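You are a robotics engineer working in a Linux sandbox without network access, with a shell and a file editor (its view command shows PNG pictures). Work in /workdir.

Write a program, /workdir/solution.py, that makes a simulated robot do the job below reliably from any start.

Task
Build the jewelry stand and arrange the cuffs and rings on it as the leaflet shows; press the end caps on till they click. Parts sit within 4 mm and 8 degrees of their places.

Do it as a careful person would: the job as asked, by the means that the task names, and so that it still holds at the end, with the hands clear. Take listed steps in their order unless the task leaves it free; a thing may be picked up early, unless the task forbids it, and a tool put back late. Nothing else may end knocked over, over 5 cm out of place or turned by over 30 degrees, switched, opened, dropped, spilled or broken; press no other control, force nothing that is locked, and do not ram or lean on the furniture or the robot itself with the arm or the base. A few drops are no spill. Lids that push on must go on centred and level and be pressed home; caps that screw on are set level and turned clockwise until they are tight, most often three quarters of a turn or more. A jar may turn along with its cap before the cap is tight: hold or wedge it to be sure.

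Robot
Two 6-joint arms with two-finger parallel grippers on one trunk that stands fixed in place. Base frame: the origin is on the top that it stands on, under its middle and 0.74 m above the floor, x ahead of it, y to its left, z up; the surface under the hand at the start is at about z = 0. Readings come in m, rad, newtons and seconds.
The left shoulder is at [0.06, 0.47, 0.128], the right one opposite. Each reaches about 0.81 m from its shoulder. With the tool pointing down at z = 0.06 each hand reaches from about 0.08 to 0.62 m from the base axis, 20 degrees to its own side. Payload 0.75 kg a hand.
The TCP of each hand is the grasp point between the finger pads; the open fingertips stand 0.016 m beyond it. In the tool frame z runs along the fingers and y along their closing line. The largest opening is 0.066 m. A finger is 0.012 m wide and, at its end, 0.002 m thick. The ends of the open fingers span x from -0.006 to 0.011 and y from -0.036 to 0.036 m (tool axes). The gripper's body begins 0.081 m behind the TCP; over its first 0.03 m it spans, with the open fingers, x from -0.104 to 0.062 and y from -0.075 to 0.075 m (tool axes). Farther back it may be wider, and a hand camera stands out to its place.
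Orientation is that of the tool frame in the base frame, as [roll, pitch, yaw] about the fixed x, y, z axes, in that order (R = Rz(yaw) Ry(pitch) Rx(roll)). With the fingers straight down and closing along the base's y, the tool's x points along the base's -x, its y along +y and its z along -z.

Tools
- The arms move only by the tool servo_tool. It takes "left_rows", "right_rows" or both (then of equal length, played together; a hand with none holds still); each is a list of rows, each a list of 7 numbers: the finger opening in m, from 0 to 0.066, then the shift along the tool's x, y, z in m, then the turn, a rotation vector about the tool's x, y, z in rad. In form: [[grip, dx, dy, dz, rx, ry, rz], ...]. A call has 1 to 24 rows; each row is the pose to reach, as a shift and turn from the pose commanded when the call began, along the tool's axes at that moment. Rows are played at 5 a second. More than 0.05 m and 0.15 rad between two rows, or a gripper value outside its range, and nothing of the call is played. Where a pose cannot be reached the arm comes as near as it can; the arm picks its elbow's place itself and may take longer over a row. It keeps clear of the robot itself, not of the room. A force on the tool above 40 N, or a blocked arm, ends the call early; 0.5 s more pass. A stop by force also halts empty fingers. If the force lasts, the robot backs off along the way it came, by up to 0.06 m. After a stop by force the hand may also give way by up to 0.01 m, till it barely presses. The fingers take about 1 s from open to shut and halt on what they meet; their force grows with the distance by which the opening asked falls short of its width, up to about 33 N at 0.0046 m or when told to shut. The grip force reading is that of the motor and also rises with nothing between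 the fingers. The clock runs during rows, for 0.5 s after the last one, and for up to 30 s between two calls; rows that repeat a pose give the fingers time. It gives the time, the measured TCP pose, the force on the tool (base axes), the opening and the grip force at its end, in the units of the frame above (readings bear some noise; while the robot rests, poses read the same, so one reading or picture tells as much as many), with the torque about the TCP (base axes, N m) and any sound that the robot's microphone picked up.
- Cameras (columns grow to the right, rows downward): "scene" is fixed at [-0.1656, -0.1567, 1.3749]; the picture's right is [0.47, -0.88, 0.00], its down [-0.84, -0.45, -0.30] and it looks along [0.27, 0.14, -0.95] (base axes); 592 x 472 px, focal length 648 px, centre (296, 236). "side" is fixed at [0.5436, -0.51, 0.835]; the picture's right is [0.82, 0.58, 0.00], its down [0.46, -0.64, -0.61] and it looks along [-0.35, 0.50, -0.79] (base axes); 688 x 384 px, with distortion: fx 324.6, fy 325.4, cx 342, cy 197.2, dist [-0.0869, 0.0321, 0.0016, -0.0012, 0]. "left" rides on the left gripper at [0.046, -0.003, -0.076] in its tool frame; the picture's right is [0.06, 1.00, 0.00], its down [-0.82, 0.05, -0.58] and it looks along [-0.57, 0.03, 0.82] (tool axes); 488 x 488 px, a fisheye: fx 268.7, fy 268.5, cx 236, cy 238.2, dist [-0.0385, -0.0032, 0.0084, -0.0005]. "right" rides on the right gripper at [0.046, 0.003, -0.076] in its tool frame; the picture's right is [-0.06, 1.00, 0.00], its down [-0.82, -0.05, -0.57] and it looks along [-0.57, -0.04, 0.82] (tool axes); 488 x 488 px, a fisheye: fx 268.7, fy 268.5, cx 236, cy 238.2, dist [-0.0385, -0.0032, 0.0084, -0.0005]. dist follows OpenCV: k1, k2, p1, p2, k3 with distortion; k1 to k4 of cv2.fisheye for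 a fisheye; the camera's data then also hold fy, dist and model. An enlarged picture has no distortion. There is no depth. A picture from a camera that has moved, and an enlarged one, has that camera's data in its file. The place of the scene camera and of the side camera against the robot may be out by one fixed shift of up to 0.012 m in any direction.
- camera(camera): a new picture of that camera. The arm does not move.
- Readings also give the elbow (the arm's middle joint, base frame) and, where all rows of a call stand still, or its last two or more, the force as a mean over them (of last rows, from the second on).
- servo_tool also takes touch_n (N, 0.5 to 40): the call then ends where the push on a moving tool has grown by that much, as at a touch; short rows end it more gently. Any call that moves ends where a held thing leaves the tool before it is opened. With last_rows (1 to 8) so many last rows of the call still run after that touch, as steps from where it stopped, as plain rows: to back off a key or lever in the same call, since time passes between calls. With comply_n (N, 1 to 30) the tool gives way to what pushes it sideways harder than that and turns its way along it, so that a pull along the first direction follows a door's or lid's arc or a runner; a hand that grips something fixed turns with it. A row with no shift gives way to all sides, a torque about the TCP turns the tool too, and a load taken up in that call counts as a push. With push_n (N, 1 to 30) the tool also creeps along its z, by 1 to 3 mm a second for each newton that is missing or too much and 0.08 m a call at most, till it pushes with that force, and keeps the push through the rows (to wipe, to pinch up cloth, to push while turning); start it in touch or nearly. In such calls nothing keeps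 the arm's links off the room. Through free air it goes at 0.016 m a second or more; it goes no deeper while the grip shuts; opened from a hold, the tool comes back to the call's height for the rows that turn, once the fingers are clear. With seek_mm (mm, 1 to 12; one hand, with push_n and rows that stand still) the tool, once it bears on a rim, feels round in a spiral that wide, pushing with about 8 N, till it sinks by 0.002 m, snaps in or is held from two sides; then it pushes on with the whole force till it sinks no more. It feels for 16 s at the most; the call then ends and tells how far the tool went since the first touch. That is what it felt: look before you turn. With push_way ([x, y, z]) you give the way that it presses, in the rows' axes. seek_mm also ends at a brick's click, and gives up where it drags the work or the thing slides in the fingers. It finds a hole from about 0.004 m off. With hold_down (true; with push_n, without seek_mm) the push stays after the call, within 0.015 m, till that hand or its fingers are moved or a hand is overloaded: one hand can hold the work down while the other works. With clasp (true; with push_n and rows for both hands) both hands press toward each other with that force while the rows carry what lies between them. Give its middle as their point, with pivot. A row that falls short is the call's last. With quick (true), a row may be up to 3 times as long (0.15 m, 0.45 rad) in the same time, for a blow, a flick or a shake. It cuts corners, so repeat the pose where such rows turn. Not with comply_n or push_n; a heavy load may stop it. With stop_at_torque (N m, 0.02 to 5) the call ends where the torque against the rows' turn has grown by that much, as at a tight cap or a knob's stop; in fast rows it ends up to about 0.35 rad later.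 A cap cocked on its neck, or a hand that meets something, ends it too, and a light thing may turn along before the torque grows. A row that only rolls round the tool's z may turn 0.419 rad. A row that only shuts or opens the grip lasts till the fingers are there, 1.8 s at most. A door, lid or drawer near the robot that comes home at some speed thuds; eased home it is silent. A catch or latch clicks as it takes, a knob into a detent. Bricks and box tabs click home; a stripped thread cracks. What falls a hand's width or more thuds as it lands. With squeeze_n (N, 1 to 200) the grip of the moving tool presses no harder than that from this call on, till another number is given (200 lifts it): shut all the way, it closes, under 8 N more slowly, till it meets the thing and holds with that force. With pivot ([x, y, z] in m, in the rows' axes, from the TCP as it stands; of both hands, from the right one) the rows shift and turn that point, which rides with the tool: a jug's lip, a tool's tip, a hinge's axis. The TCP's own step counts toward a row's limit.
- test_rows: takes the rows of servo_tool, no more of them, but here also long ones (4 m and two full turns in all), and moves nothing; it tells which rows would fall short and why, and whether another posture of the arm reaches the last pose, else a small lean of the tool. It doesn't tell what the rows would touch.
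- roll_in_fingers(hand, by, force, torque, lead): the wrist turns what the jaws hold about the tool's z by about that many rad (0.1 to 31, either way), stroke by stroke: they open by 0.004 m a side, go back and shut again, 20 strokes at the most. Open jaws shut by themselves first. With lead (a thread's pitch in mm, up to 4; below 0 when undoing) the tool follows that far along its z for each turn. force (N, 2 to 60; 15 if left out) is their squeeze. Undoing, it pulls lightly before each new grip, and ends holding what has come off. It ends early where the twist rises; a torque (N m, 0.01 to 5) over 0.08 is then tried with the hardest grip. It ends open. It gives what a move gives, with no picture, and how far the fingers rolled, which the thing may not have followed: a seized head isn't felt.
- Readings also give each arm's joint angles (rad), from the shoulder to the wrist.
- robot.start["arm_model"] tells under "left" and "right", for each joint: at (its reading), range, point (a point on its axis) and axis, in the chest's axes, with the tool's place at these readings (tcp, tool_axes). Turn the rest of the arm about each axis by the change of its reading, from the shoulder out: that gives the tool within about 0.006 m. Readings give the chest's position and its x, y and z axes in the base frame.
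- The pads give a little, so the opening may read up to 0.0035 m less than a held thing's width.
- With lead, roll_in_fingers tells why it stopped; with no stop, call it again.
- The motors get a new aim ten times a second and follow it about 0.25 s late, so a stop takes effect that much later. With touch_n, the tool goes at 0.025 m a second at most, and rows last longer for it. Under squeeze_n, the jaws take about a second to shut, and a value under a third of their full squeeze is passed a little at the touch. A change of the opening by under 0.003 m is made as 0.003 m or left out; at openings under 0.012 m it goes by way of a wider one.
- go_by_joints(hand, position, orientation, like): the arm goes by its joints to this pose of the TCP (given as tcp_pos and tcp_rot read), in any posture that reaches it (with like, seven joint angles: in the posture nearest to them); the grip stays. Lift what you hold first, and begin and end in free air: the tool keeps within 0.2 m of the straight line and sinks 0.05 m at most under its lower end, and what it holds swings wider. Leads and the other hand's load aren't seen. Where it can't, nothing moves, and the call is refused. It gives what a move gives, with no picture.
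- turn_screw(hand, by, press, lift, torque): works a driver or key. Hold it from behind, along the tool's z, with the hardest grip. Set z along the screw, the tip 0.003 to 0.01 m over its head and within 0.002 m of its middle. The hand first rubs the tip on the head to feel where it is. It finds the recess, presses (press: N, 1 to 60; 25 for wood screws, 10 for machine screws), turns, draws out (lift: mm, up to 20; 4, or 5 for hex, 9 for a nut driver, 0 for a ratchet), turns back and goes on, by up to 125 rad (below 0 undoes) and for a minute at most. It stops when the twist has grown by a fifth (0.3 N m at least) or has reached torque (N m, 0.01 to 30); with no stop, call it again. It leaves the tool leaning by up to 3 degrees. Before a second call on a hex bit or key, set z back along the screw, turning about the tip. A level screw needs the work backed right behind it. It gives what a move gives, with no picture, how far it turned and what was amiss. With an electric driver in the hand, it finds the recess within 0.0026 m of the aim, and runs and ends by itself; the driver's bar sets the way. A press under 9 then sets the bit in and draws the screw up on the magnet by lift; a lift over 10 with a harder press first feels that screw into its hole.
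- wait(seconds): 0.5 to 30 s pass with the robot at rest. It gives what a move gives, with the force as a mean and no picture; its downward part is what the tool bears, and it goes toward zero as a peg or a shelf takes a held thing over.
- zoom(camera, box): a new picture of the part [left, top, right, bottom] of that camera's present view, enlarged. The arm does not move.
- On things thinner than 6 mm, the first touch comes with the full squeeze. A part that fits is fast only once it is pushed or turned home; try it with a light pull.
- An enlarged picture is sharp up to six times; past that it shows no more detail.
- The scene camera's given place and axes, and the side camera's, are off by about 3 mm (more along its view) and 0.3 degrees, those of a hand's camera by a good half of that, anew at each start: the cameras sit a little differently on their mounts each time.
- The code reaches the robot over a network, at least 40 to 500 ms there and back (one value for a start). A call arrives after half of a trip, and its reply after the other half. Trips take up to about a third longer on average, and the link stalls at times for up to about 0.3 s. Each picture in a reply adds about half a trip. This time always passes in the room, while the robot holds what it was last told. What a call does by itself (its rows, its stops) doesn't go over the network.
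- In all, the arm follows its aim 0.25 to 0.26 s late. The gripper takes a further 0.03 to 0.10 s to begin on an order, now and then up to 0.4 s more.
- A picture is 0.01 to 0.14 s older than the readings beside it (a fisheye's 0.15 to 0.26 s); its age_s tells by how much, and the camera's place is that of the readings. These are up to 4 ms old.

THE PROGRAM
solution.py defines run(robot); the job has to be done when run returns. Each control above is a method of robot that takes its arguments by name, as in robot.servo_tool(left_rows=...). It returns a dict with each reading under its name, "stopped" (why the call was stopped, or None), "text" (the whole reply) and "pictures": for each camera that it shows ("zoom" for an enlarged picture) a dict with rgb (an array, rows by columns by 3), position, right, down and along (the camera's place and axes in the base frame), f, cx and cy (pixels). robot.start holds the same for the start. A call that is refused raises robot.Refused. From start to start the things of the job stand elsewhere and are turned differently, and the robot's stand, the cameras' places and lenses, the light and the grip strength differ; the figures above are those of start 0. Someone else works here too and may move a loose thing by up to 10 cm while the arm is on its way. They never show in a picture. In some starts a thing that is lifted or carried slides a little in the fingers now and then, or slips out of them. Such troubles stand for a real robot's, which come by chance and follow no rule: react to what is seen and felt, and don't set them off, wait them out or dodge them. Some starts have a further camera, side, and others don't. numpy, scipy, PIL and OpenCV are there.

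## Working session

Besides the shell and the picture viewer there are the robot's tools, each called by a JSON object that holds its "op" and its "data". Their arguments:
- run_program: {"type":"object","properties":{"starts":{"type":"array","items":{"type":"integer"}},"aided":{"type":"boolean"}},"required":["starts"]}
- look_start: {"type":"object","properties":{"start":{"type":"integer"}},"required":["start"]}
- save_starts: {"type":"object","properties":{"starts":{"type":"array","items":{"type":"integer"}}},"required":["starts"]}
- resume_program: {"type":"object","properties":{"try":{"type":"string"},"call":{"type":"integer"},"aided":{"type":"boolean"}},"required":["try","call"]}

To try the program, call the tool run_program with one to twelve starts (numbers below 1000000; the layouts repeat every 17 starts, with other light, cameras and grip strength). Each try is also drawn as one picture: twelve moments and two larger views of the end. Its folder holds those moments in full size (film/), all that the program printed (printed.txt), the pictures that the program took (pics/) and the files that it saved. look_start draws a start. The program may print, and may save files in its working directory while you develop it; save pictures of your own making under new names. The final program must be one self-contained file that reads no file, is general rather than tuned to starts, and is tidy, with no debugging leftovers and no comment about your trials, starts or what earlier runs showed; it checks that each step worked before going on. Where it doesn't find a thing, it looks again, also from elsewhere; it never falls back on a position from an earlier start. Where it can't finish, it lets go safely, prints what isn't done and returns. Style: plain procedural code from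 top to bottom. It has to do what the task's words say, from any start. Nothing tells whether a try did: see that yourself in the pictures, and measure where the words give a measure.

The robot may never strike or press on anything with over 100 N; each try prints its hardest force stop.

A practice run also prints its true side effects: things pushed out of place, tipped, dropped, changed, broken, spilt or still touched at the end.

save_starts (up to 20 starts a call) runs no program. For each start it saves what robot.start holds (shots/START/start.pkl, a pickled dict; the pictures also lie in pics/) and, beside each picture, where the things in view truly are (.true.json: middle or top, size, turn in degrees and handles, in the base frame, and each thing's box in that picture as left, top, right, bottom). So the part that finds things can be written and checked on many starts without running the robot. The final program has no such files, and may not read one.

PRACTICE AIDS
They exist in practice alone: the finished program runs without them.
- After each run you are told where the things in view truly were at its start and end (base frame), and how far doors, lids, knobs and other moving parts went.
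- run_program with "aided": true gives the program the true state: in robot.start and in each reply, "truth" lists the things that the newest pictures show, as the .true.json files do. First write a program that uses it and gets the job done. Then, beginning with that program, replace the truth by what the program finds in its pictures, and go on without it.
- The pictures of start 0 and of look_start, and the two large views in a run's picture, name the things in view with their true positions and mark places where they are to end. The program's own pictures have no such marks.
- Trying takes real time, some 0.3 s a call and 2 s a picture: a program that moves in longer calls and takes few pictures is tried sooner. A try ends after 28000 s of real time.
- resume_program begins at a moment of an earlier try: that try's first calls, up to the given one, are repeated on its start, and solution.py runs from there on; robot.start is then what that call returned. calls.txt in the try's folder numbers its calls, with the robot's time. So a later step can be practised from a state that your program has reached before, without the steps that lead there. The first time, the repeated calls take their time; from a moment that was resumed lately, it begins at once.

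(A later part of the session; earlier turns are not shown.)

```bash
cd /workdir; cat src/d_arm*
```

```text
# --------------------------------------------------------------------------------------- the arms

class Setback(Exception):
    """A step went wrong in a way that calls for a new look and a new try."""


SHOULDERS = dict(left=at(60, 470, 128), right=at(60, -470, 128))
READING_SIGNS = dict(left=np.array([-1, 1, 1, -1, 1, -1]), right=np.ones(6))
UPPER_ARM, FOREARM, HAND = np.array([0.05955, 0, 0.3]), 0.3, 0.1997
LOWEST, HIGHEST = np.array([-3.0, -1.7, 0.42, -3.0, 0.14, -3.0]), np.array([3.0, 1.19, 3.05, 3.0, 2.17, 3.0])
WIDE_OPEN = 66 * MM

# How a joint trails its command: by a sag and, against its way, by a band of friction. Both are
# given at no load (rad) and for each N m. STILL is the least change that a reading shows for sure.
SAG = np.array([(0, -2.5, 0, 0, 2, 0), (0, -2.1, -3.2, -8, -8, 0)]) * 1e-3
BAND = np.array([(5.5, 4, 9, 2, 4, 5), (0, 1.1, 0, 0, 0, 0)]) * 1e-3
STILL = np.array([0.7, 0.7, 0.9, 2, 1.5, 3]) * 1e-3
STIFFNESS = np.array([43, 265, 227, 10, 37, 10])

# What parts the true tool from the one that is read: the shoulder's pose, the joints' zeros, their
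# give under load, and a rest that holds only near one posture.
USUAL_LOAD = np.array([0, 6, 3.5, 0, 0, 0])
REST = spread(0.9, 0.2)
ERRORS = np.diag(np.r_[np.array([9, 9, 3, 5, 5, 8, 15, 15, 40, 45, 45, 45, 0.1, 2, 15, 20, 20, 10]) ** 2 * 1e-6,
                       np.diag(REST)])

# The hand in the tool's frame: the finger on the +y side when shut, and the body.
FINGER = np.concatenate([
    lattice(*[[np.interp(-z, (-15.35, 35, 60, 81), bound) for bound in bounds] + [count] for bounds, count in (
        (((-1.5, -19, -25, -19), (8.2, 18, 26, 19)), 3 + (z < -5)), (((0, 5, 7.5, 7.5), (2.3, 26, 27, 30)), 2))],
            (z, z, 1)) for z in (15.35, 11, 5, -3, -13, -25, -40, -60)])
FINGER_EDGES = [[(-2.2, 0.2, 13.45), (-19.8, 5.1, -35.3)], [(-0.1, 0, 15.35), (6.7, 0, 15.35)],
                [(8.5, 2.9, 13.85), (14.35, 15.15, -14.85)]]
BODY = np.r_[lattice((-22, 22, 3), (-75, 75, 9), (-111, -78, 2)), lattice((35, 62, 2), (-14, 14, 3), (-100, -66, 2)),
             lattice((-104, -45, 4), (-24, 24, 3), (-150, -81, 3)), lattice((-32, 32, 2), (-35, 35, 3), (-200, -130, 3))]
BALL = np.r_[np.eye(3), -np.eye(3)]
TIPS = np.array([3.3, 0, 15.35]) * MM


def chain(q):
    """The joints' axes, a point on each, and the tool's pose, in the shoulder's frame."""
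    R, axes = np.eye(3), []
    for joint, axis in enumerate((2, 1, 1, 2, 1, 2)):
        R = R @ rot(axis, q[..., joint])
        axes.append(R[..., axis])
        if joint == 1:
            elbow = R @ UPPER_ARM
    wrist = elbow + FOREARM * axes[3]
    points = np.stack([0 * elbow, 0 * elbow, elbow, wrist, wrist, wrist], -2)
    return np.stack(axes, -2), points, pose(wrist + HAND * axes[5], R)


def arm_angles(outward, upward):
    """Shoulder and elbow angles that put the wrist at this place; NaN where it is out of reach."""
    length, offset = norm(UPPER_ARM), np.arctan2(UPPER_ARM[0], UPPER_ARM[2])
    cosine = (outward ** 2 + upward ** 2 - length ** 2 - FOREARM ** 2) / (2 * length * FOREARM)
    bend = np.arccos(np.where(np.abs(cosine) < 1, cosine, np.nan))
    lean = np.arctan2(outward, upward) - np.arctan2(FOREARM * np.sin(bend), length + FOREARM * np.cos(bend))
    return lean - offset, bend + offset


def inverse(T):
    """Joint angles for a tool pose in the shoulder's frame."""
    wrist = T[..., :3, 3] - HAND * T[..., :3, 2]
    waist = np.arctan2(wrist[..., 1], wrist[..., 0])
    shoulder, elbow = arm_angles(np.hypot(wrist[..., 0], wrist[..., 1]), wrist[..., 2])
    R = np.swapaxes(rot(2, waist) @ rot(1, shoulder + elbow), -1, -2) @ T[..., :3, :3]
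    return np.stack([waist, shoulder, elbow, np.arctan2(R[..., 1, 2], R[..., 0, 2]),
                     np.arccos(np.clip(R[..., 2, 2], -1, 1)), np.arctan2(R[..., 2, 1], -R[..., 2, 0])], -1)


def loads(q):
    """The torques of the arm's own weight."""
    axes, points, T = chain(q)
    elbow, wrist = points[..., 2, :], points[..., 3, :]
    masses = (0.8, elbow / 2, 2), (0.7, (elbow + wrist) / 2, 3), (0.8, wrist + T[..., :3, :3] @ [-0.01, 0, 0.08], 6)
    return sum(dot(axes, np.cross(centre[..., None, :] - points, -9.81 * mass * Z)) * (np.arange(6) < joints)
               for mass, centre, joints in masses)


def true_tool(arm, q=None, errors=None):
    """Where the tool truly is at a reading of the joints."""
    q, e = arm["q"] if q is None else q, arm["errors"] if errors is None else errors
    q = q + e[..., 6:12] + e[..., 12:18] * (loads(q) - USUAL_LOAD)
    return moved(moved(arm["shoulder"], e[..., :6]) @ chain(q)[2], e[..., 18:])


def joints_for(arm, T):
    """The reading of the joints at which the tool truly is at T."""
    e = arm["errors"]
    q = inverse(inv(moved(arm["shoulder"], e[:6])) @ moved(T, -e[18:])) - e[6:12]
    return q - e[12:18] * (loads(q) - USUAL_LOAD)


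def fingers(opening):
    finger = FINGER + Y * opening / 2
    return finger, finger * [1, -1, 1]


def links(arm, q):
    """Points round the forearm."""
    points = chain(q + arm["errors"][6:12])[1]
    line = points[..., 2:3, :] + np.linspace(0, 1, 5)[:, None] * (points[..., 3:4, :] - points[..., 2:3, :])
    around = (line[..., None, :] + 42 * MM * BALL).reshape(q.shape[:-1] + (5 * len(BALL), 3))
    return apply(moved(arm["shoulder"], arm["errors"][:6]), around)


def note(arm, reply):
    """Keeps the readings of a reply."""
    hand = arm["hand"]
    T = pose(reply[hand + "_tcp_pos"], Rotation.from_euler("xyz", reply[hand + "_tcp_rot"]).as_matrix())
    arm.update(reading=T, q=inverse(inv(SHOULDERS[hand]) @ T), opening=reply[hand + "_opening"])
    return reply


def go_by_joints(arm, q):
    """Moves freely to a command of the joints; after it, the commanded pose is known for sure."""
    T = SHOULDERS[arm["hand"]] @ chain(q)[2]
    note(arm, arm["robot"].go_by_joints(hand=arm["hand"], position=T[:3, 3].tolist(),
                                        orientation=Rotation.from_matrix(T[:3, :3]).as_euler("xyz").tolist(),
                                        like=np.insert(q * READING_SIGNS[arm["hand"]], 2, 0).tolist()))
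    arm.update(command=q, adrift=False)


def in_rows(corners, shift, turn):
    """Joint angles along a path of corners, so close that the tool keeps to these steps."""
    rows = []
    for a, b in zip(corners[:-1], corners[1:]):
        T = chain(np.linspace(a, b, 5))[2]
        turns = Rotation.from_matrix(T[1:, :3, :3] @ np.swapaxes(T[:-1, :3, :3], 1, 2)).magnitude()
        count = 4 * max(norm(np.diff(T[:, :3, 3], axis=0), axis=1).max() / shift, turns.max() / turn)
        rows += list(np.linspace(a, b, int(count) + 2)[1:])
    return np.array(rows)


def play(arm, commands):
    """Sends joint commands as rows; gives what the replies say."""
    commands, said = in_rows([arm["command"], *commands], 46 * MM, 0.14), ""
    for batch in np.array_split(commands, 1 + (len(commands) - 1) // 24):
        steps = inv(chain(arm["command"])[2]) @ chain(batch)[2]
        rows = np.c_[np.full(len(batch), arm["grip"]), steps[:, :3, 3], Rotation.from_matrix(steps[:, :3, :3]).as_rotvec()]
        reply = note(arm, arm["robot"].servo_tool(**{arm["hand"] + "_rows": rows.tolist()}))
        arm["command"], said = batch[-1], said + reply["text"]
        if reply["stopped"]:
            arm.update(command=at_rest(arm, arm["q"]), adrift=True)
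            raise Setback(f"the {arm['hand']} arm was stopped: {reply['stopped']}")
    return said


def set_grip(arm, opening):
    arm["grip"] = float(np.clip(opening, 0, WIDE_OPEN))
    play(arm, [arm["command"]] * 2)


def at_rest(arm, q):
    """The command that holds the joints at q, in the middle of their bands of friction."""
    return q + SAG[0] + SAG[1] * loads(q) + arm["sag"]


def friction(arm, q):
    return (BAND[0] + BAND[1] * np.abs(loads(q))) * arm["band"]


def drive(arm, path, learn=True):
    """Runs through readings of the joints, one a row, and leads each joint by its sag and friction."""
    if not ((path > LOWEST - 0.03) & (path < HIGHEST + 0.03)).all():
        raise Setback("a pose is out of reach")
    ways = np.clip((path - np.r_[[arm["q"]] * 3, path][:-3]) / STILL, -1, 1)
    leading = at_rest(arm, path) + ways * friction(arm, path)
    play(arm, [*leading, leading[-1], at_rest(arm, path[-1])])
    miss = path[-1] - arm["q"]
    if learn and np.abs(miss).max() > 0.03:
        arm["adrift"] = True
    elif learn:
        arm["sag"] = arm["sag"] + 0.35 * miss
        arm["band"] = np.clip(arm["band"] + 0.2 * miss * ways[-1] / friction(arm, path[-1]), 0.4, 2.5)


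def glide(arm, T, learn=True):
    """Moves the tool in a straight line, and eases off at the end."""
    now = true_tool(arm)
    step = step_to(now, T)
    count = int(max(norm(step[:3]) / (9 * MM), norm(step[3:]) / 0.05)) + 1
    path = joints_for(arm, moved(now, np.sin(np.linspace(0, np.pi / 2, count + 1))[1:, None] * step))
    drive(arm, arm["q"] + (path - arm["q"] + np.pi) % (2 * np.pi) - np.pi, learn)


def align(arm, T, focus, across, upward):
    """Brings the tool to T, till a point that rides with it is within these distances of its place."""
    for _ in range(7):
        miss = apply(true_tool(arm), focus) - apply(T, focus)
        if norm(miss[:2]) < across and abs(miss[2]) < upward and norm(step_to(true_tool(arm), T)[3:]) < DEG:
            break
        glide(arm, T)
```

```bash
cd /workdir; cat src/e_plan* src/f_look*
```

```text
# --------------------------------------------------------------------------------------- planning

HOVER, MARGIN = 22 * MM, 9 * MM


def obstacles_of(cell, but=None):
    return cell["fixed"] + [obstacle for part in cell["parts"] if part is not but and part["pose"] is not None
                            for obstacle in hull(part)]


def gaps(arm, q, T, opening, obstacles, load=np.zeros((0, 3))):
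    """Least distances of postures from each obstacle; they count for less the farther from the tips."""
    hand = np.concatenate([*fingers(opening), BODY, load])
    points = np.concatenate([apply(T, hand), links(arm, q)], -2)
    scales = np.r_[1 + np.maximum(TIPS[2] - hand[:, 2], 0) / (70 * MM), np.full(points.shape[-2] - len(hand), 4)]
    squares, result = dot(points, points), []
    for obstacle in obstacles:
        centre, distances = obstacle[0][:3, 3], np.full(points.shape[:-1], np.inf)
        near = squares - 2 * points @ centre + centre @ centre < (norm(obstacle[1]) + 50 * MM) ** 2
        distances[near] = distance(obstacle, points[near])
        result.append((distances / scales).min(-1))
    return np.stack(result, -1)


def strain(q):
    """Cost of a posture: it grows near the joints' limits and as the arm stretches."""
    room = np.nan_to_num(np.minimum(q - LOWEST, HIGHEST - q))
    cost = ((np.array([0.1, 0.1, 0.3, 0.1, 0.2, 0.15]) / np.maximum(room, 1e-6)) ** 2).sum(-1) + 0.1 * q[..., 3] ** 2
    return np.where(room.min(-1) > 0.08, cost, np.inf)


def lifted(q, height, pull=0.0):
    """The posture q with the tool at least at this height over the table, and drawn in by pull."""
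    _, points, T = chain(q)
    upward = points[3, 2] + max(0, height - T[2, 3] - SHOULDERS["left"][2, 3])
    outward = min(norm(points[3, :2]) - pull, np.sqrt(max(0.58, norm(points[3])) ** 2 - upward ** 2))
    shoulder, elbow = arm_angles(outward, upward)
    return np.r_[q[0], shoulder, elbow, q[3], np.clip(q[4] + q[1] + q[2] - shoulder - elbow, 0.25, 2.1), q[5]]


def travel(arm, goal):
    """Goes to a posture by the shortest route that keeps well clear of everything."""
    if arm["adrift"]:
        arm["sag"] = np.zeros(6)
        go_by_joints(arm, at_rest(arm, arm["q"]))
    part = arm["held"]
    load = apply(part["in hand"], part["shape"]["skin"]) if part else np.zeros((0, 3))
    obstacles, routes = [solid(0, 0, 0, (900, 900, 50))] + obstacles_of(arm["cell"], part), []
    for height in (0.0, 0.12, 0.16, 0.2, 0.25, 0.32):
        a, b = lifted(arm["q"], height), lifted(goal, height)
        for pull in (0, 0.07, 0.16):
            corners = np.array([arm["q"], a, lifted((a + b) / 2, height, pull), b, goal])
            if ((corners > LOWEST - 0.03) & (corners < HIGHEST + 0.03)).all():
                path = in_rows(corners, 26 * MM, 0.11)
                gap = gaps(arm, path, true_tool(arm, path), arm["opening"], obstacles, load)
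                if gap[:, 1:].min() > 0:
                    routes.append((len(path) + (np.maximum(24 * MM - gap, 0) ** 2).sum() / (7 * MM) ** 2, path))
    if not routes:
        raise Setback("no free route")
    path = np.r_[[arm["q"]], min(routes, key=lambda route: route[0])[1]]
    last = len(path) - 1
    times = np.unique(np.clip(np.r_[0.3, np.arange(0.8, last - 1), last - 0.9, last - 0.4, last - 0.1, last], 0.1, last))
    drive(arm, np.stack([np.interp(times, np.arange(last + 1), joint) for joint in path.T], 1))


def parking(arm):
    return inverse(pose((0.22, 0, 0.2), DOWN))


def park(arm):
    if np.abs(arm["q"] - parking(arm)).max() > 0.1:
        travel(arm, parking(arm))


def grasps_of(kind):
    """The ways to hold a kind of part: the tool's poses in the part's frame, the widths, and the costs."""
    grasps = []
    for axis, width, height, depths in kind["holds"]:
        for rank, depth in enumerate(depths):
            for pitch in np.arange(-180, 180, 10) * DEG:
                for half in HALF_TURN:
                    R = rot(2, np.pi / 2 * (axis == "x")) @ rot(1, pitch) @ DOWN @ half
                    grasps.append((pose(Z * height * MM - R @ (TIPS - Z * depth * MM), R), width * MM, 0.8 * rank))
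    return [np.array(column) for column in zip(*grasps)]


def clearing_height(part, T, tools):
    """How far tools must rise till their tips are above the part at T."""
    top = apply(T, part["shape"]["points"])[:, 2].max()
    return top + 5 * MM - (tools[..., 2, :3] @ TIPS + tools[..., 2, 3]) + 5 * MM * np.abs(tools[..., 2, 0])


def grasp_costs(arm, part, T, entry, wanted):
    """For each wanted grasp of the part at T: the cost of coming down to it, and the best tool pose."""
    poses, widths, _ = part["grasps"]
    tools = T @ pose(R=part["same"]) @ poses[:, None]
    tilts = np.arccos(np.clip(-tools[..., 2, 2], -1, 1))
    index = np.nonzero(wanted[:, None] & (tilts < 63 * DEG) & (np.abs(tools[..., 2, 1]) < 0.65))
    costs = np.full(tilts.shape, np.inf)
    if len(index[0]):
        heights = np.maximum(clearing_height(part, T, tools[index]), entry + 4 * MM) + HOVER
        stops = raised(tools[index][:, None], heights[:, None] * [0, 0.15, 0.4, 1])
        q = joints_for(arm, stops.reshape(-1, 4, 4)).reshape(-1, 4, 6)
        cost = (strain(q[:, 0]) + strain(q[:, 3])) / 2 + (tilts[index] / (40 * DEG)) ** 2 + 9 * tools[index][:, 2, 1] ** 2
        cost[np.abs(q[:, 0] - q[:, 3]).max(1) > 1] = np.inf
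        obstacles = obstacles_of(arm["cell"], part) + hull(part, T)
        for width in np.unique(widths):
            rows = np.flatnonzero((cost < 12) & (widths[index[0]] == width))
            for batch in np.array_split(rows, 1 + len(rows) // 200):
                gap = gaps(arm, q[batch], stops[batch], min(width + MARGIN, WIDE_OPEN), obstacles).min(1)
                cost[batch] += np.where(gap > 0.5 * MM, (1.6 * MM / gap) ** 2, np.inf).sum(-1)
        costs[index] = np.where(cost < 12, cost, np.inf)
    return costs.min(1), tools[np.arange(len(tools)), costs.argmin(1)]


def best_move(arm, part, taking, target):
    """The cheapest way for an arm to bring a part to a target, given the costs of taking it."""
    putting = grasp_costs(arm, part, target["pose"], target["entry"], np.isfinite(taking[0]))
    costs = taking[0] + putting[0] + part["grasps"][2]
    best = costs.argmin()
    return dict(cost=costs[best], arm=arm, part=part, target=target, take=taking[1][best], put=putting[1][best],
                width=part["grasps"][1][best])


def free_spots(cell, part):
    """Level places with room for the part, those that both arms reach best first."""
    spots = apply(cell["base"], lattice((130, 300, 18), (-250, 250, 51), (0, 0, 1)))
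    spots[:, 2] = ground_height(spots) + 8 * MM
    walls = [(T, size * [1, 1, 20]) for T, size in GROUND] + obstacles_of(cell, part)[len(GROUND) + 1:]
    room = np.min([np.abs(distance(wall, spots)) for wall in walls], 0) - part["shape"]["radius"]
    costs = norm((spots - cell["base"][:3, 3] - [0.2, 0, 0])[:, :2], axis=1) + 4 * np.maximum(35 * MM - room, 0)
    chosen = []
    for spot in spots[np.argsort(costs)]:
        if len(chosen) < 3 and spot[2] < 20 * MM and all(norm(spot - other) > 60 * MM for other in chosen):
            chosen.append(spot)
    return chosen


def resting_places(cell, part):
    """Targets on the table where the part can be put down, in all the ways that it can lie."""
    for spot in free_spots(cell, part):
        for R, turn, _ in sorted(part["lies"], key=lambda lie: -lie[0][2, 2]):
            for heading in np.arange(0, turn, 45) * DEG:
                T = set_down(part["shape"], pose(spot, rot(2, heading) @ R), ground_height(spot))
                yield dict(pose=T, entry=0.0, parents=[], seat=False)


def plan(cell, parts, seat):
    """The next move toward a seat: straight there if that is easy, else to a place where it gets easier."""
    arms, every = cell["arms"], np.ones(len(parts[0]["grasps"][0]), bool)
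    takings = [(arm, part, grasp_costs(arm, part, part["pose"], 0, every)) for part in parts for arm in arms]
    best = min((best_move(*taking, seat) for taking in takings), key=lambda move: move["cost"])
    if best["cost"] > 10:
        _, part, _ = min(takings, key=lambda taking: taking[2][0].min())
        takings = [taking for taking in takings if taking[1] is part]
        puttings = [(arm, part, grasp_costs(arm, part, seat["pose"], seat["entry"], every)) for arm in arms]
        for target in resting_places(cell, part):
            move = min((best_move(*taking, target) for taking in takings), key=lambda move: move["cost"])
            if move["cost"] + 5 < best["cost"]:
                onward = min(best_move(*putting, target)["cost"] for putting in puttings)
                move["cost"] += 2 + min(onward, 40 - 10 * nearest_alike(part, target["pose"], seat["pose"])[2, 2])
                best = min(best, move, key=lambda move: move["cost"])
            if best["cost"] < 13:
                break
    if not np.isfinite(best["cost"]):
        raise Setback(f"no way to take the {parts[0]['name']}")
    return best


def vantages(arm, point, range_):
    """Postures from which the hand's camera sees a point from about this far, all round the tool's axis."""
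    outward = np.arctan2(*(point - arm["shoulder"][:3, 3])[1::-1])
    R = rot(2, outward) @ rot(1, -np.array([5, 20, 35])[:, None] * DEG) @ ROUND[::2] @ DOWN
    T = pose(point - R @ [-0.3 * range_, 0, range_], R).reshape(-1, 4, 4)
    q = joints_for(arm, T)
    q, T = q[strain(q) < 2], T[strain(q) < 2]
    q = q[gaps(arm, q, T, WIDE_OPEN, obstacles_of(arm["cell"])).min(1) > 20 * MM]
    return q[np.argsort(q[:, 5])]


# ---------------------------------------------------------------------------------------- looking

def keep_to_work_area(cell, view):
    """Leaves out what a view shows beyond the free part of the table, and the arms."""
    pixels = np.indices(view["free"][::8, ::8].shape).transpose(1, 2, 0)[..., ::-1] * 8 + 4
    places = onto_level(view, pixels, 15 * MM)
    x, y, _ = np.moveaxis(apply(inv(cell["base"]), places), -1, 0)
    inside = (x > -0.06) & (places[..., 0] < 0.23) & (np.abs(y) < 0.58) & (np.hypot(x, y) > 0.05)
    inside &= np.hypot(x - 0.06, np.abs(y) - 0.47) > 0.11
    inside &= unhidden(places.reshape(-1, 3), view["T"][:3, 3], SCREENS[-1:]).reshape(inside.shape)
    rows, columns = view["free"].shape
    view["free"] &= np.kron(inside, np.ones((8, 8), bool))[:rows, :columns]
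    if view["fisheye"] is None:
        for arm in cell["arms"]:
            cover(view, view["free"], links(arm, arm["q"]))
            cover(view, view["free"], apply(true_tool(arm), np.r_[BODY, FINGER]))


def locate_plate(cell):
    """Finds the plate in the scene camera's picture; that gives the places of camera and robot."""
    picture = cell["robot"].camera(camera="scene")["pictures"]["scene"]
    view = make_view(picture, camera_pose(picture))
    maps, points = edge_maps(np.sqrt(view["rgb"] + 10)), FIXTURE["points"][::3]
    trials = []
    for yaw in (0, -4, 4, -8, 8):
        shifts = lattice((230, 470, 81), (-150, 150, 101), (0, 0, 1))
        T = at(350, 0, 0, yaw)
        bins, _ = edge_bins(view, apply(T, points), FIXTURE["along"][::3] @ T[:3, :3].T)
        pixels = project(view, points @ T[:3, :3].T + shifts[:, None])
        scores = sum(sample(maps[k], pixels[:, bins == k]).sum(1) for k in np.unique(bins))
        trials.append(fit(view, FIXTURE, pose(shifts[scores.argmax()], T[:3, :3]), spread((5, 5, 9), (0.4, 0.4, 2))))
    best = max(trials, key=lambda trial: trial["support"])
    if best["support"] < 0.3:
        raise Setback("the plate isn't in sight")
    T = best["pose"]
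    cell["scene"] = inv(T) @ view["T"]
    cell["base"] = inv(pose(T[:3, 3] * [1, 1, 0], rot(2, np.arctan2(T[1, 0], T[0, 0]))))
    for arm in cell["arms"]:
        arm["shoulder"] = cell["base"] @ SHOULDERS[arm["hand"]]
    fixed = [solid(0, 0, 15, (50, 15)), solid(-40, 0, 300, (28, 300), rot(1, -8 * DEG)),
             solid(60, 470, 60, (105, 60)), solid(60, -470, 60, (105, 60)),
             solid(830, 0, 300, (100, 900, 600)), solid(300, 750, 300, (900, 100, 600))]
    cell["fixed"] = [solid(0, 0, -100, (900, 900, 100)), *GROUND, (LEAFLET, np.array([12, 215, 175]) * MM)]
    cell["fixed"] += [(cell["base"] @ T, size) for T, size in fixed]


def scene_view(cell):
    """A sharp view of the work area from the scene camera."""
    robot = cell["robot"]
    whole = robot.camera(camera="scene")["pictures"]["scene"]
    view = make_view(whole, cell["scene"])
    keep_to_work_area(cell, view)
    box = np.array(cv2.boundingRect(view["free"]), float)
    size = np.array(view["free"].shape[::-1]) * 0.75 * MM / pixel_size(view, np.zeros(3))
    counts = np.ceil((box[2:] - size) / (0.92 * size)).astype(int) + 1
    zooms = []
    for left in np.linspace(box[0], box[0] + box[2] - size[0], counts[0]):
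        for top in np.linspace(box[1], box[1] + box[3] - size[1], counts[1]):
            if view["free"][int(top):int(top + size[1]), int(left):int(left + size[0])].mean() > 0.03:
                corners = [left, top, left + size[0], top + size[1]]
                zooms.append(robot.zoom(camera="scene", box=[float(c) for c in corners])["pictures"]["zoom"])
    view = stitch(whole, zooms, cell["scene"])
    result = fit(view, FIXTURE, np.eye(4), spread((1.5, 1.5, 4), 0.3), blockers_of(cell["parts"]))
    if result["support"] > 0.3:
        cell["scene"] = view["T"] = inv(result["pose"]) @ view["T"]
    keep_to_work_area(cell, view)
    return view



def forget(part):
    part.update(pose=None, seat=None)


def survey(cell):
    """Parks the arms, checks each known part in the scene camera's picture, and looks for the others."""
    for arm in cell["arms"]:
        park(arm)
    view, parts = scene_view(cell), cell["parts"]
    for part in [part for part in parts if part["pose"] is not None]:
        result = refit(view, part, part["pose"], LYING, blockers_of(parts, part))
        if result["support"] < 0.35 and result["length"] > 2 * part["shape"]["radius"]:
            forget(part)
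    search(view, parts, 0.22)


def finger_edges(opening):
    return lines([[(x, side * (y + opening / 2 / MM), z) for x, y, z in path]
                  for path in FINGER_EDGES for side in (1, -1)], 2)


def hand_picture(arm):
    """A picture from the hand's camera; its place renews the reading of the joints."""
    hand = arm["hand"]
    picture = arm["robot"].camera(camera=hand)["pictures"][hand]
    given = arm.setdefault("given mount", inv(arm["reading"]) @ camera_pose(picture))
    arm["q"] = inverse(inv(SHOULDERS[hand]) @ camera_pose(picture) @ inv(given))
    return picture


def calibrate_mount(arm):
    """Finds the camera's true place on the hand from the fingers in its picture."""
    covariance = spread(1.7, 0.25)
    for opening in (WIDE_OPEN, 40 * MM, 18 * MM):
        set_grip(arm, opening)
        picture = hand_picture(arm)
        arm.setdefault("mount", arm["given mount"])
        result = fit(make_view(picture, arm["mount"]), finger_edges(arm["opening"]), np.eye(4), covariance)
        if result["support"] > 0.5:
            arm["mount"], covariance = inv(result["pose"]) @ arm["mount"], result["covariance"] + spread(0.3, 0.03)
    arm["grip"] = WIDE_OPEN


def landmarks(view, centre, parts, blockers):
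    """The visible edges of the fixture and of some parts, as one shape with its origin at centre."""
    eye = view["T"][:3, 3]
    edges = [outline(FIXTURE, np.eye(4), eye, blockers)]
    edges += [outline(part["shape"], part["pose"], eye, [other for other in blockers if other[1] is not part["pose"]])
              for part in parts if in_view(view, part["pose"][None, :3, 3])[0]]
    points, along, _ = (np.concatenate(column) for column in zip(*edges))
    near = norm(points - eye, axis=1) < 0.45
    return dict(points=points[near] - centre, along=along[near])


def look(arm, but=None):
    """Takes a picture with the hand's camera, and learns from the landmarks in it where the hand truly is."""
    held, parts, picture = arm["held"], arm["cell"]["parts"], hand_picture(arm)
    keep = np.r_[np.ones(18), np.full(6, np.exp(-norm(arm["q"] - arm["last look"]) / 0.5))]
    errors = arm["errors"] * keep
    doubt = arm["doubt"] * np.outer(keep, keep) + ERRORS * (1 - keep ** 2) + 0.03 * ERRORS * (keep < 1)
    tool = true_tool(arm, errors=errors)
    H = np.array([step_to(tool, T) for T in true_tool(arm, errors=errors + 1e-5 * np.eye(24))]).T / 1e-5
    view = make_view(picture, tool @ arm["mount"])
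    for points in (*fingers(arm["opening"]), lattice((-22, 24, 2), (-75, 75, 9), (-81, -69, 2))):
        cover(view, view["free"], apply(tool, points), 5)
    blockers = blockers_of(parts) + ([(held["shape"], tool @ held["in hand"])] if held else [])
    marks = landmarks(view, tool[:3, 3], [p for p in parts if p["pose"] is not None and p is not but], blockers)
    prior = H @ doubt @ H.T
    tries = 4 if np.trace(prior[3:, 3:]) > DEG ** 2 else 1
    result = max((fit(view, marks, pose(tool[:3, 3]), prior) for _ in range(tries)), key=lambda r: r["support"])
    view["located"] = result["support"] > 0.4 and result["length"] > 0.1
    if view["located"]:
        seen = pose(tool[:3, 3]) @ inv(result["pose"]) @ tool
        gain = doubt @ H.T @ inv(prior)
        errors = errors + gain @ step_to(tool, seen)
        errors[18:] += step_to(true_tool(arm, errors=errors), seen)
        doubt = doubt - gain @ (prior - result["covariance"]) @ gain.T
        tool = seen
    arm.update({"errors": errors, "doubt": (doubt + doubt.T) / 2, "last look": arm["q"]})
    return dict(view, T=tool @ arm["mount"], tool=tool, doubt=carried(H @ doubt @ H.T, -tool[:3, 3]))


def calibrate(arm):
    """Looks at the plate from several sides, and at the arm's own side of the table."""
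    calibrate_mount(arm)
    side = np.sign(SHOULDERS[arm["hand"]][1, 3])
    located = 0
    for x, y, share in ((-40, 60, 0.5), (-20, 20, 0.1), (-60, 0, 0.9), (-130, 260, 0.5), (-40, 100, 0.3), (0, 60, 0.7)):
        postures = vantages(arm, np.array([x, side * y, 20]) * MM, 0.19)
        if len(postures) and located < 4:
            travel(arm, postures[int(share * len(postures))])
            located += look(arm)["located"]
    park(arm)
    if located < 2:
        raise Setback(f"the {arm['hand']} hand's camera doesn't find the plate")


def hunt(cell, is_found):
    """Looks for missing parts with the hands' cameras, all over the table, till is_found() says so."""
    for arm in cell["arms"]:
        side = np.sign(SHOULDERS[arm["hand"]][1, 3])
        for x, y in ((430, 330), (400, 140), (260, 300), (250, 80), (100, 220), (300, 480)):
            postures = vantages(arm, apply(cell["base"], np.array([x, side * y, 10]) * MM), 0.18)
            if len(postures) and not is_found():
                travel(arm, postures[strain(postures).argmin()])
                view = look(arm)
                keep_to_work_area(cell, view)
                search(view, cell["parts"], 0.33)
        park(arm)
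```

```bash
cd /workdir; cat src/g_job* src/z_debug*; cat build.sh ed.py
```

```text
# ---------------------------------------------------------------------------------------- the job

IN_HAND = spread((2, 0.5, 2), (2.5, 5, 1.5))


def sight(arm, part):
    """Measures a part that lies under the hand; forgets it if it isn't there."""
    view, blockers = look(arm, part), blockers_of(arm["cell"]["parts"], part)
    results = [refit(view, part, part["pose"], LYING, blockers)]
    if np.ptp(ground_height(apply(part["pose"], part["shape"]["points"] * 1.2))) > 0:
        results += fits_lying(view, part, part["pose"], blockers)
    results.append(refit(view, part, part["pose"], LOOSE, blockers))
    scores = [result["support"] for result in results]
    best = results[np.argmax(scores - np.r_[0, np.full(len(scores) - 2, 0.03), 0.08])]
    if best["support"] < 0.45 or best["weakest"] < 0.2:
        part["ruled out"].append(part["pose"][:3, 3])
        forget(part)
        raise Setback(f"the {part['name']} isn't where it was")
    part["pose"] = best["pose"]


def take(move):
    """Comes down on a part, grips it and lifts it."""
    arm, part = move["arm"], move["part"]
    grasp = inv(part["pose"]) @ move["take"]
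    height = clearing_height(part, part["pose"], move["take"])
    arm["grip"] = min(move["width"] + MARGIN, WIDE_OPEN)
    travel(arm, joints_for(arm, raised(move["take"], height + HOVER)))
    sight(arm, part)
    align(arm, raised(part["pose"] @ grasp, height), TIPS, 1.2 * MM, 2 * MM)
    sight(arm, part)
    align(arm, raised(part["pose"] @ grasp, height), TIPS, 0.8 * MM, 2 * MM)
    glide(arm, raised(part["pose"] @ grasp, 3 * MM))
    align(arm, part["pose"] @ grasp, TIPS, 0.9 * MM, 0.6 * MM)
    part["in hand"] = inv(true_tool(arm)) @ part["pose"]
    set_grip(arm, 0)
    forget(part)
    if not -5 * MM < arm["opening"] - move["width"] < 3 * MM:
        raise Setback(f"the fingers missed the {part['name']}")
    arm["held"] = part
    glide(arm, raised(true_tool(arm), height + HOVER), learn=False)


def aim(arm, target, near):
    """Measures the held part and what it goes onto; gives the tool's pose that puts the one on the other."""
    part, parts, view = arm["held"], arm["cell"]["parts"], look(arm)
    turn = np.kron(np.eye(2), view["tool"][:3, :3])
    guess = view["tool"] @ part["in hand"]
    slack = turn @ carried(IN_HAND, part["in hand"][:3, 3] - TIPS) @ turn.T
    result = max((fit(view, part["shape"], guess, slack * widening, blockers_of(parts)) for widening in (1, 6)),
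                 key=lambda result: result["support"])
    if result["support"] < 0.4:
        raise Setback(f"the {part['name']} isn't seen in the hand")
    part["in hand"] = inv(view["tool"]) @ result["pose"]
    goal = target["pose"].copy()
    for seat in target["parents"]:
        parent = seat["part"]
        blockers = [*blockers_of(parts, parent), (part["shape"], view["tool"] @ part["in hand"])]
        result = refit(view, parent, parent["pose"], SEATED, blockers)
        if result["support"] > 0.4:
            parent["pose"] = result["pose"]
        shift = nearest_alike(parent, parent["pose"], seat["pose"]) @ inv(seat["pose"])
        point = np.r_[seat["pose"][:2, 3], goal[2, 3]]
        goal[:2, 3] += (apply(shift, point) - point)[:2] / len(target["parents"])
        if part["kind"] == "cap":
            goal[:3, :3] = rot(2, np.arctan2(shift[1, 0], shift[0, 0])) @ goal[:3, :3]
    return nearest_alike(part, goal, near @ part["in hand"]) @ inv(part["in hand"])


def lower(arm, T, entry):
    """Lowers the tool onto T in small steps till it is held up; gives its height over T."""
    wanted = height = true_tool(arm)[2, 3] - T[2, 3]
    while wanted > -3 * MM:
        step = 2.5 * MM if wanted > entry - 5 * MM else np.clip(wanted - MM, 2.5 * MM, 12 * MM)
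        wanted, before = wanted - step, height
        glide(arm, raised(T, wanted), learn=wanted > entry + MM)
        height = true_tool(arm)[2, 3] - T[2, 3]
        if height > wanted + 3.5 * MM and before - height < 0.5 * step:
            break
    return height


def press_home(arm):
    """Pushes straight down, harder and harder, till it clicks; gives whether it did."""
    q, start, clicked = arm["q"], true_tool(arm), False
    axes, points, T = chain(q)
    give = dot(axes, np.cross(T[:3, 3] - points, -Z)) / STIFFNESS
    for push in np.arange(4, 37, 3):
        clicked = "click" in play(arm, [at_rest(arm, q) + give * push + np.sign(give) * friction(arm, q) / 2] * 2)
        if clicked:
            break
    play(arm, np.linspace(arm["command"], at_rest(arm, arm["q"]), 4)[1:])
    return clicked


def let_go(arm):
    """Opens the fingers a little and lifts them clear of the part."""
    part, tool = arm["held"], true_tool(arm)
    part.update({"pose": tool @ part["in hand"], "ruled out": []})
    arm["held"] = None
    set_grip(arm, arm["opening"] + MARGIN + MM)
    glide(arm, raised(tool, clearing_height(part, part["pose"], tool) + HOVER / 2), learn=False)


def put(move):
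    """Carries the held part to its target, sets it in, lets go and checks how it sits."""
    arm, part, target, T = move["arm"], move["part"], move["target"], move["put"]
    entry = target["entry"]
    travel(arm, joints_for(arm, raised(T, entry + 4 * MM + HOVER)))
    T = aim(arm, target, T)
    for attempt in range(5):
        focus = apply(inv(T), np.r_[target["pose"][:2, 3], apply(target["pose"], part["shape"]["points"])[:, 2].min()])
        align(arm, raised(T, entry + 5 * MM), focus, 1.2 * MM, 1.5 * MM)
        T = aim(arm, target, T)
        align(arm, raised(T, entry + 3.5 * MM), focus, 0.45 * MM, 1.5 * MM)
        if lower(arm, T, entry) < max(0.45 * entry if entry < 20 * MM else 0, 3.5 * MM):
            break
        T = aim(arm, target, T)
        glide(arm, raised(T, entry + 5 * MM), learn=False)
    else:
        raise Setback(f"the {part['name']} doesn't go in")
    clicked = part["kind"] != "cap" or not target["seat"] or press_home(arm)
    let_go(arm)
    sight(arm, part)
    miss = step_to(nearest_alike(part, part["pose"], target["pose"]), target["pose"])
    if target["seat"] and clicked and norm(miss[:3]) < 4 * MM and norm(miss[3:5]) < 8 * DEG:
        part["seat"], target["part"] = target, part


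def recover(cell):
    """Gets the hands empty and clear after a setback."""
    for arm in cell["arms"]:
        if arm["held"] and arm["opening"] > 5 * MM:
            let_go(arm)
        arm["held"] = None
        if true_tool(arm)[2, 3] < 0.17:
            set_grip(arm, max(arm["grip"], arm["opening"] + MARGIN, 20 * MM))
            drive(arm, np.linspace(arm["q"], lifted(arm["q"], true_tool(arm)[2, 3] + 0.06), 6)[1:], learn=False)


def is_filled(seat):
    return seat["part"] is not None and seat["part"]["seat"] is seat


def loose_parts(cell, name):
    return [part for part in cell["parts"] if part["name"] == name and part["pose"] is not None and not part["seat"]]


def fill(cell, seat):
    """Makes one move toward filling a seat."""
    name = seat["name"]
    if not loose_parts(cell, name):
        survey(cell)
    if not loose_parts(cell, name):
        hunt(cell, lambda: loose_parts(cell, name))
    if not loose_parts(cell, name):
        for part in cell["parts"]:
            part["ruled out"] = []
        raise Setback(f"no {name} is in sight")
    move = plan(cell, loose_parts(cell, name), seat)
    for arm in cell["arms"]:
        if arm is not move["arm"]:
            park(arm)
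    take(move)
    put(move)


def set_up(robot):
    """Parks the arms and gives the record of the cell: arms, parts and seats."""
    cell = dict(robot=robot, arms=[], parts=[], seats=[])
    for hand in SHOULDERS:
        arm = {"robot": robot, "cell": cell, "hand": hand, "grip": WIDE_OPEN, "held": None, "sag": np.zeros(6),
               "band": np.ones(6), "errors": np.zeros(24), "doubt": ERRORS, "last look": np.zeros(6)}
        go_by_joints(arm, at_rest(arm, parking(arm)))
        cell["arms"].append(arm)
    grasps = {name: grasps_of(kind) for name, kind in KINDS.items()}
    for name in PARTS:
        colour, kind = name.split()
        cell["parts"].append({**KINDS[kind], "name": name, "kind": kind, "colour": colour, "grasps": grasps[kind],
                              "pose": None, "seat": None, "ruled out": []})
    for name, T, entry, parents in STEPS:
        cell["seats"].append(dict(name=name, pose=T, entry=entry * MM, seat=True, part=None,
                                  parents=[cell["seats"][k] for k in parents]))
    return cell


def run(robot):
    cell = set_up(robot)
    locate_plate(cell)
    survey(cell)
    for arm in cell["arms"]:
        calibrate(arm)
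    hunt(cell, lambda: all(part["pose"] is not None for part in cell["parts"]))
    for seat in cell["seats"]:
        for _ in range(4):
            try:
                fill(cell, seat)
            except Setback as setback:
                print("Setback:", setback)
                recover(cell)
            if is_filled(seat):
                break
    survey(cell)
    print("Not done:", [seat["name"] for seat in cell["seats"] if not is_filled(seat)])


import time as _time, os as _os, pickle as _pickle, traceback as _tb
np.set_printoptions(precision=1,suppress=True,linewidth=220)
_S=dict(clock=0,truth=None,O=None,n=0,pic=0,ov=None,cell=None,f=None,t0=_time.time())
def _L(*a):
    _S['f'].write('%.0f '%_S['clock']+' '.join(str(x) for x in a)+'\n'); _S['f'].flush()
class _Spy:
    def __init__(s,r): s._r=r; s.Refused=r.Refused; s.start=r.start
    def __getattr__(s,n):
        f=getattr(s._r,n)
        def g(*a,**k):
            r=f(*a,**k); _S['clock']=r.get('clock',_S['clock']); _S['n']+=1; _S['r']=r
            if r.get('truth'): _S['truth']=r['truth']
            odd=[l for l in r['text'].split('\n') if l and not l.startswith(('clock','left_','right_','chest','left joints','right joints')) and n not in('camera','zoom')]
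            if odd or r.get('stopped'): _L('   REPLY',_S['n'],r.get('stopped'),odd)
            return r
        return g
def _things(t): return t['things'] if isinstance(t,dict) else t
def _err(part,T):
    if not _S['truth'] or _S['O'] is None or T is None: return ''
    c=apply(T,np.array([0,0,0.004*(part['kind']=='cuff')]))
    cand=[t for t in _things(_S['truth']) if part['kind'] in t['name'].replace('earring','').replace('ring cone','cone') and (part['kind'] not in('cuff','ring') or part['colour'] in t['name'])]
    if not cand: return 'no truth'
    t=min(cand,key=lambda t:norm(np.array(t['centre'])-_S['O']-c))
    return 'err%s tilt %.0f/%s'%((c-np.array(t['centre'])+_S['O'])*1e3,np.degrees(np.arccos(np.clip(T[2,2],-1,1))),t.get('tilt'))
def _p(T): return 'None' if T is None else '%s%s'%(T[:3,3]*1e3,Rotation.from_matrix(T[:3,:3]).as_euler('xyz',degrees=True).round())
def _wrap(name):
    def deco(w):
        f=globals()[name]; globals()[name]=lambda *a,**k:w(f,*a,**k)
    return deco
def _flush():
    if _S['ov'] is not None: cv2.imwrite('ov/%03d.jpg'%_S['ov'][2],_S['ov'][1][...,::-1],[cv2.IMWRITE_JPEG_QUALITY,88])
    _S['ov']=None
def _draw(view,shape,T,blockers,col):
    k=2 if view['fisheye'] is not None else 1
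    if _S['ov'] is None or _S['ov'][0] is not view['rgb']:
        _flush(); im=(255*(view['rgb']/255)**0.7).astype(np.uint8); im[view['free']==0]//=2
        _S['ov']=(view['rgb'],cv2.resize(im,None,fx=k,fy=k,interpolation=cv2.INTER_CUBIC),_S['n'])
    P=outline(shape,T,view['T'][:3,3],blockers)[0]
    for u in (project(view,P[in_view(view,P)])+0.5)*k-0.5 if len(P) else []:
        cv2.circle(_S['ov'][1],tuple(np.rint(u*16).astype(int).tolist()),10,col,-1,cv2.LINE_AA,4)
@_wrap('fit')
def _(f,view,shape,guess,cov,blockers=()):
    r=f(view,shape,guess,cov,blockers); _S['fit']=r; _S['fits']=_S.get('fits',[])[-9:]+[dict(r,_s=shape)]
    if view['fisheye'] is not None and not _S.get('searching'): _draw(view,shape,r['pose'],blockers,(0,255,0) if 'planes' in shape else (255,255,0))
    return r
@_wrap('search')
def _(f,view,parts,least):
    new=[p for p in parts if p['pose'] is None]; t=_time.process_time(); _S['searching']=1
    if view['fisheye'] is None and new: _pickle.dump(dict(rgb=view['rgb'].astype(np.uint8),T=view['T'],f=view['f'],centre=view['centre'],free=np.packbits(view['free']),known=[p['pose'] for p in parts],base=_S['cell']['base']),open('view%03d.pkl'%_S['n'],'wb'))
    f(view,parts,least); _S['searching']=0
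    _L('search',_S['n'],'%.0fs'%(_time.process_time()-t))
    for p in new: _L('   found',p['name'],_p(p['pose']),'m%.2f'%p.get('merit',0),_err(p,p['pose']))
    _draw(view,FIXTURE,np.eye(4),(),(255,255,0))
    for p in parts:
        if p['pose'] is not None: _draw(view,p['shape'],p['pose'],blockers_of(parts,p),(0,255,0))
    _flush()
@_wrap('set_up')
def _(f,robot):
    _S['cell']=f(robot); return _S['cell']
@_wrap('locate_plate')
def _(f,cell):
    f(cell); _L('plate',_p(inv(cell['base'])),_S['O'])
@_wrap('calibrate_mount')
def _(f,arm):
    f(arm); _L('mount',_p(arm['mount']),'%.2f'%_S['fit']['support'])
@_wrap('look')
def _(f,arm,but=None):
    v=f(arm,but); r=_S['fit']; _L('  look',_S['n'],arm['hand'][0],'sup %.2f len %.2f'%(r['support'],r['length']),'' if v['located'] else 'LOST','corr',step_to(pose(v['tool'][:3,3]),r['pose'])[3:]*1e3,(_S.get('pre',v['tool'])[:3,3]-v['tool'][:3,3])*1e3,'rest',arm['errors'][18:]*1e3); return v
@_wrap('play')
def _(f,arm,c):
    r=f(arm,c)
    if 'shoulder' in arm: _S['pre']=true_tool(arm)
    return r
@_wrap('sight')
def _(f,arm,part):
    T=part['pose']; _S['fits']=[]
    try: f(arm,part)
    finally: _L('  sight',part['name'],' '.join('%.2f/%.2f'%(r['support'],r['weakest']) for r in _S['fits'] if r['length']<8*part['shape']['radius']*4 and 'planes' in r['_s']),'moved',step_to(T,part['pose'] if part['pose'] is not None else T)*np.r_[[1e3]*3,[57.3]*3],_p(part['pose']),_err(part,part['pose']))
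@_wrap('aim')
def _(f,arm,target,near):
    part=arm['held']; H=part['in hand']; T=f(arm,target,near); k=len(target['parents'])
    _L('  aim','sup',['%.2f'%r['support'] for r in _S['fits'][-2-k:]],'slid',step_to(H,part['in hand'])*np.r_[[1e3]*3,[57.3]*3],'goal',step_to(target['pose'],T@part['in hand'])[:3]*1e3,_err(part,true_tool(arm)@part['in hand'])); return T
@_wrap('glide')
def _(f,arm,T,learn=True):
    f(arm,T,learn); e=step_to(T,true_tool(arm))*1e3; _L('      glide',_S['n'],'z%.1f'%(T[2,3]*1e3),'miss',e,'F',np.array(_S['r'][arm['hand']+'_contact_force']),'sag',arm['sag']*1e3,'band',arm['band'])
@_wrap('travel')
def _(f,arm,q):
    t=_S['clock']; a=arm['adrift']; f(arm,q); _L('    travel',_S['n'],arm['hand'][0],'%.0fs'%(_S['clock']-t),'q',(q*57.3).round(),'miss',(arm['q']-q)*1e3,'resync' if a else '')
@_wrap('lower')
def _(f,arm,T,entry):
    h=f(arm,T,entry); _L('  lower','%.1f of %.0f'%(h*1e3,entry*1e3)); return h
@_wrap('set_grip')
def _(f,arm,o):
    f(arm,o); _L('    grip %.1f -> %.1f'%(o*1e3,arm['opening']*1e3),_S['r'][arm['hand']+'_grip_force'])
@_wrap('press_home')
def _(f,arm):
    g=globals()['play']; T=true_tool(arm)
    def p(arm,c):
        r=g(arm,c); _L('    press',step_to(T,true_tool(arm))*1e3,np.array(_S['r'][arm['hand']+'_contact_force'])); return r
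    globals()['play']=p
    try: r=f(arm)
    finally: globals()['play']=g
    _L('  pressed',r); return r
@_wrap('plan')
def _(f,cell,parts,seat):
    t=_time.process_time(); m=f(cell,parts,seat)
    _L('PLAN',_S['n'],seat['name'],m['arm']['hand'],'cost %.1f'%m['cost'],'direct' if m['target'] is seat else 'VIA '+_p(m['target']['pose']),'w%.0f'%(m['width']*1e3),'tilts %.0f %.0f'%tuple(np.degrees(np.arccos(-m[k][2,2])) for k in('take','put')),'%.1fs'%(_time.process_time()-t)); return m
@_wrap('put')
def _(f,m):
    f(m); _L('PUT',m['part']['name'],'seated' if m['part']['seat'] else 'loose',_p(m['part']['pose']))
_init=Setback.__init__
def _sb(s,*a): _L('SETBACK',_S['n'],*a); _init(s,*a)
Setback.__init__=_sb
_real_run=run
def run(robot):
    _os.makedirs('ov',exist_ok=True); _S['f']=open('log.txt','w'); t=robot.start.get('truth')
    if t:
        _S['truth']=t; c=[x['centre'] for x in _things(t) if x['name']=='ring cone' and abs(x['centre'][2]-0.047)<0.002]
        for x,y in [(x,y) for x in (.375,.325) for y in (.06,.01,-.04)]:
            if any(abs(k[0]-x-.075)<.003 and min(abs(k[1]-y+.18),abs(k[1]-y+.235))<.002 for k in c): _S['O']=np.array([x,y,0])
    try: _real_run(_Spy(robot))
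    except Exception: _L(_tb.format_exc()); raise
    finally: _flush(); _L('END calls',_S['n'],'cpu %.0f real %.0f'%(_time.process_time(),_time.time()-_S['t0']))
#!/bin/bash
# build.sh [extra pieces...]
cd /workdir/src; cat a_geometry.py b_world.py c_vision.py d_arm.py e_plan.py f_look.py g_job.py $(for p in "$@"; do echo $p.py; done) > ../solution.py; cd ..; python3 -m py_compile solution.py && wc -l solution.py
def sub(path,a,b,n=1):
    path='/workdir/src/'+path+'.py'
    s=open(path).read(); assert s.count(a)==n,(path,a,s.count(a)); open(path,'w').write(s.replace(a,b))
def func(path,name,new):
    import re
    path='/workdir/src/'+path+'.py'; s=open(path).read()
    i=s.index('\ndef '+name+'(')+1; m=re.search(r'\n\n\n(?=\S)',s[i:]); j=i+m.start() if m else len(s.rstrip('\n'))
    open(path,'w').write(s[:i]+new.strip('\n')+s[j:] if new else s[:i-2]+s[j:])
```

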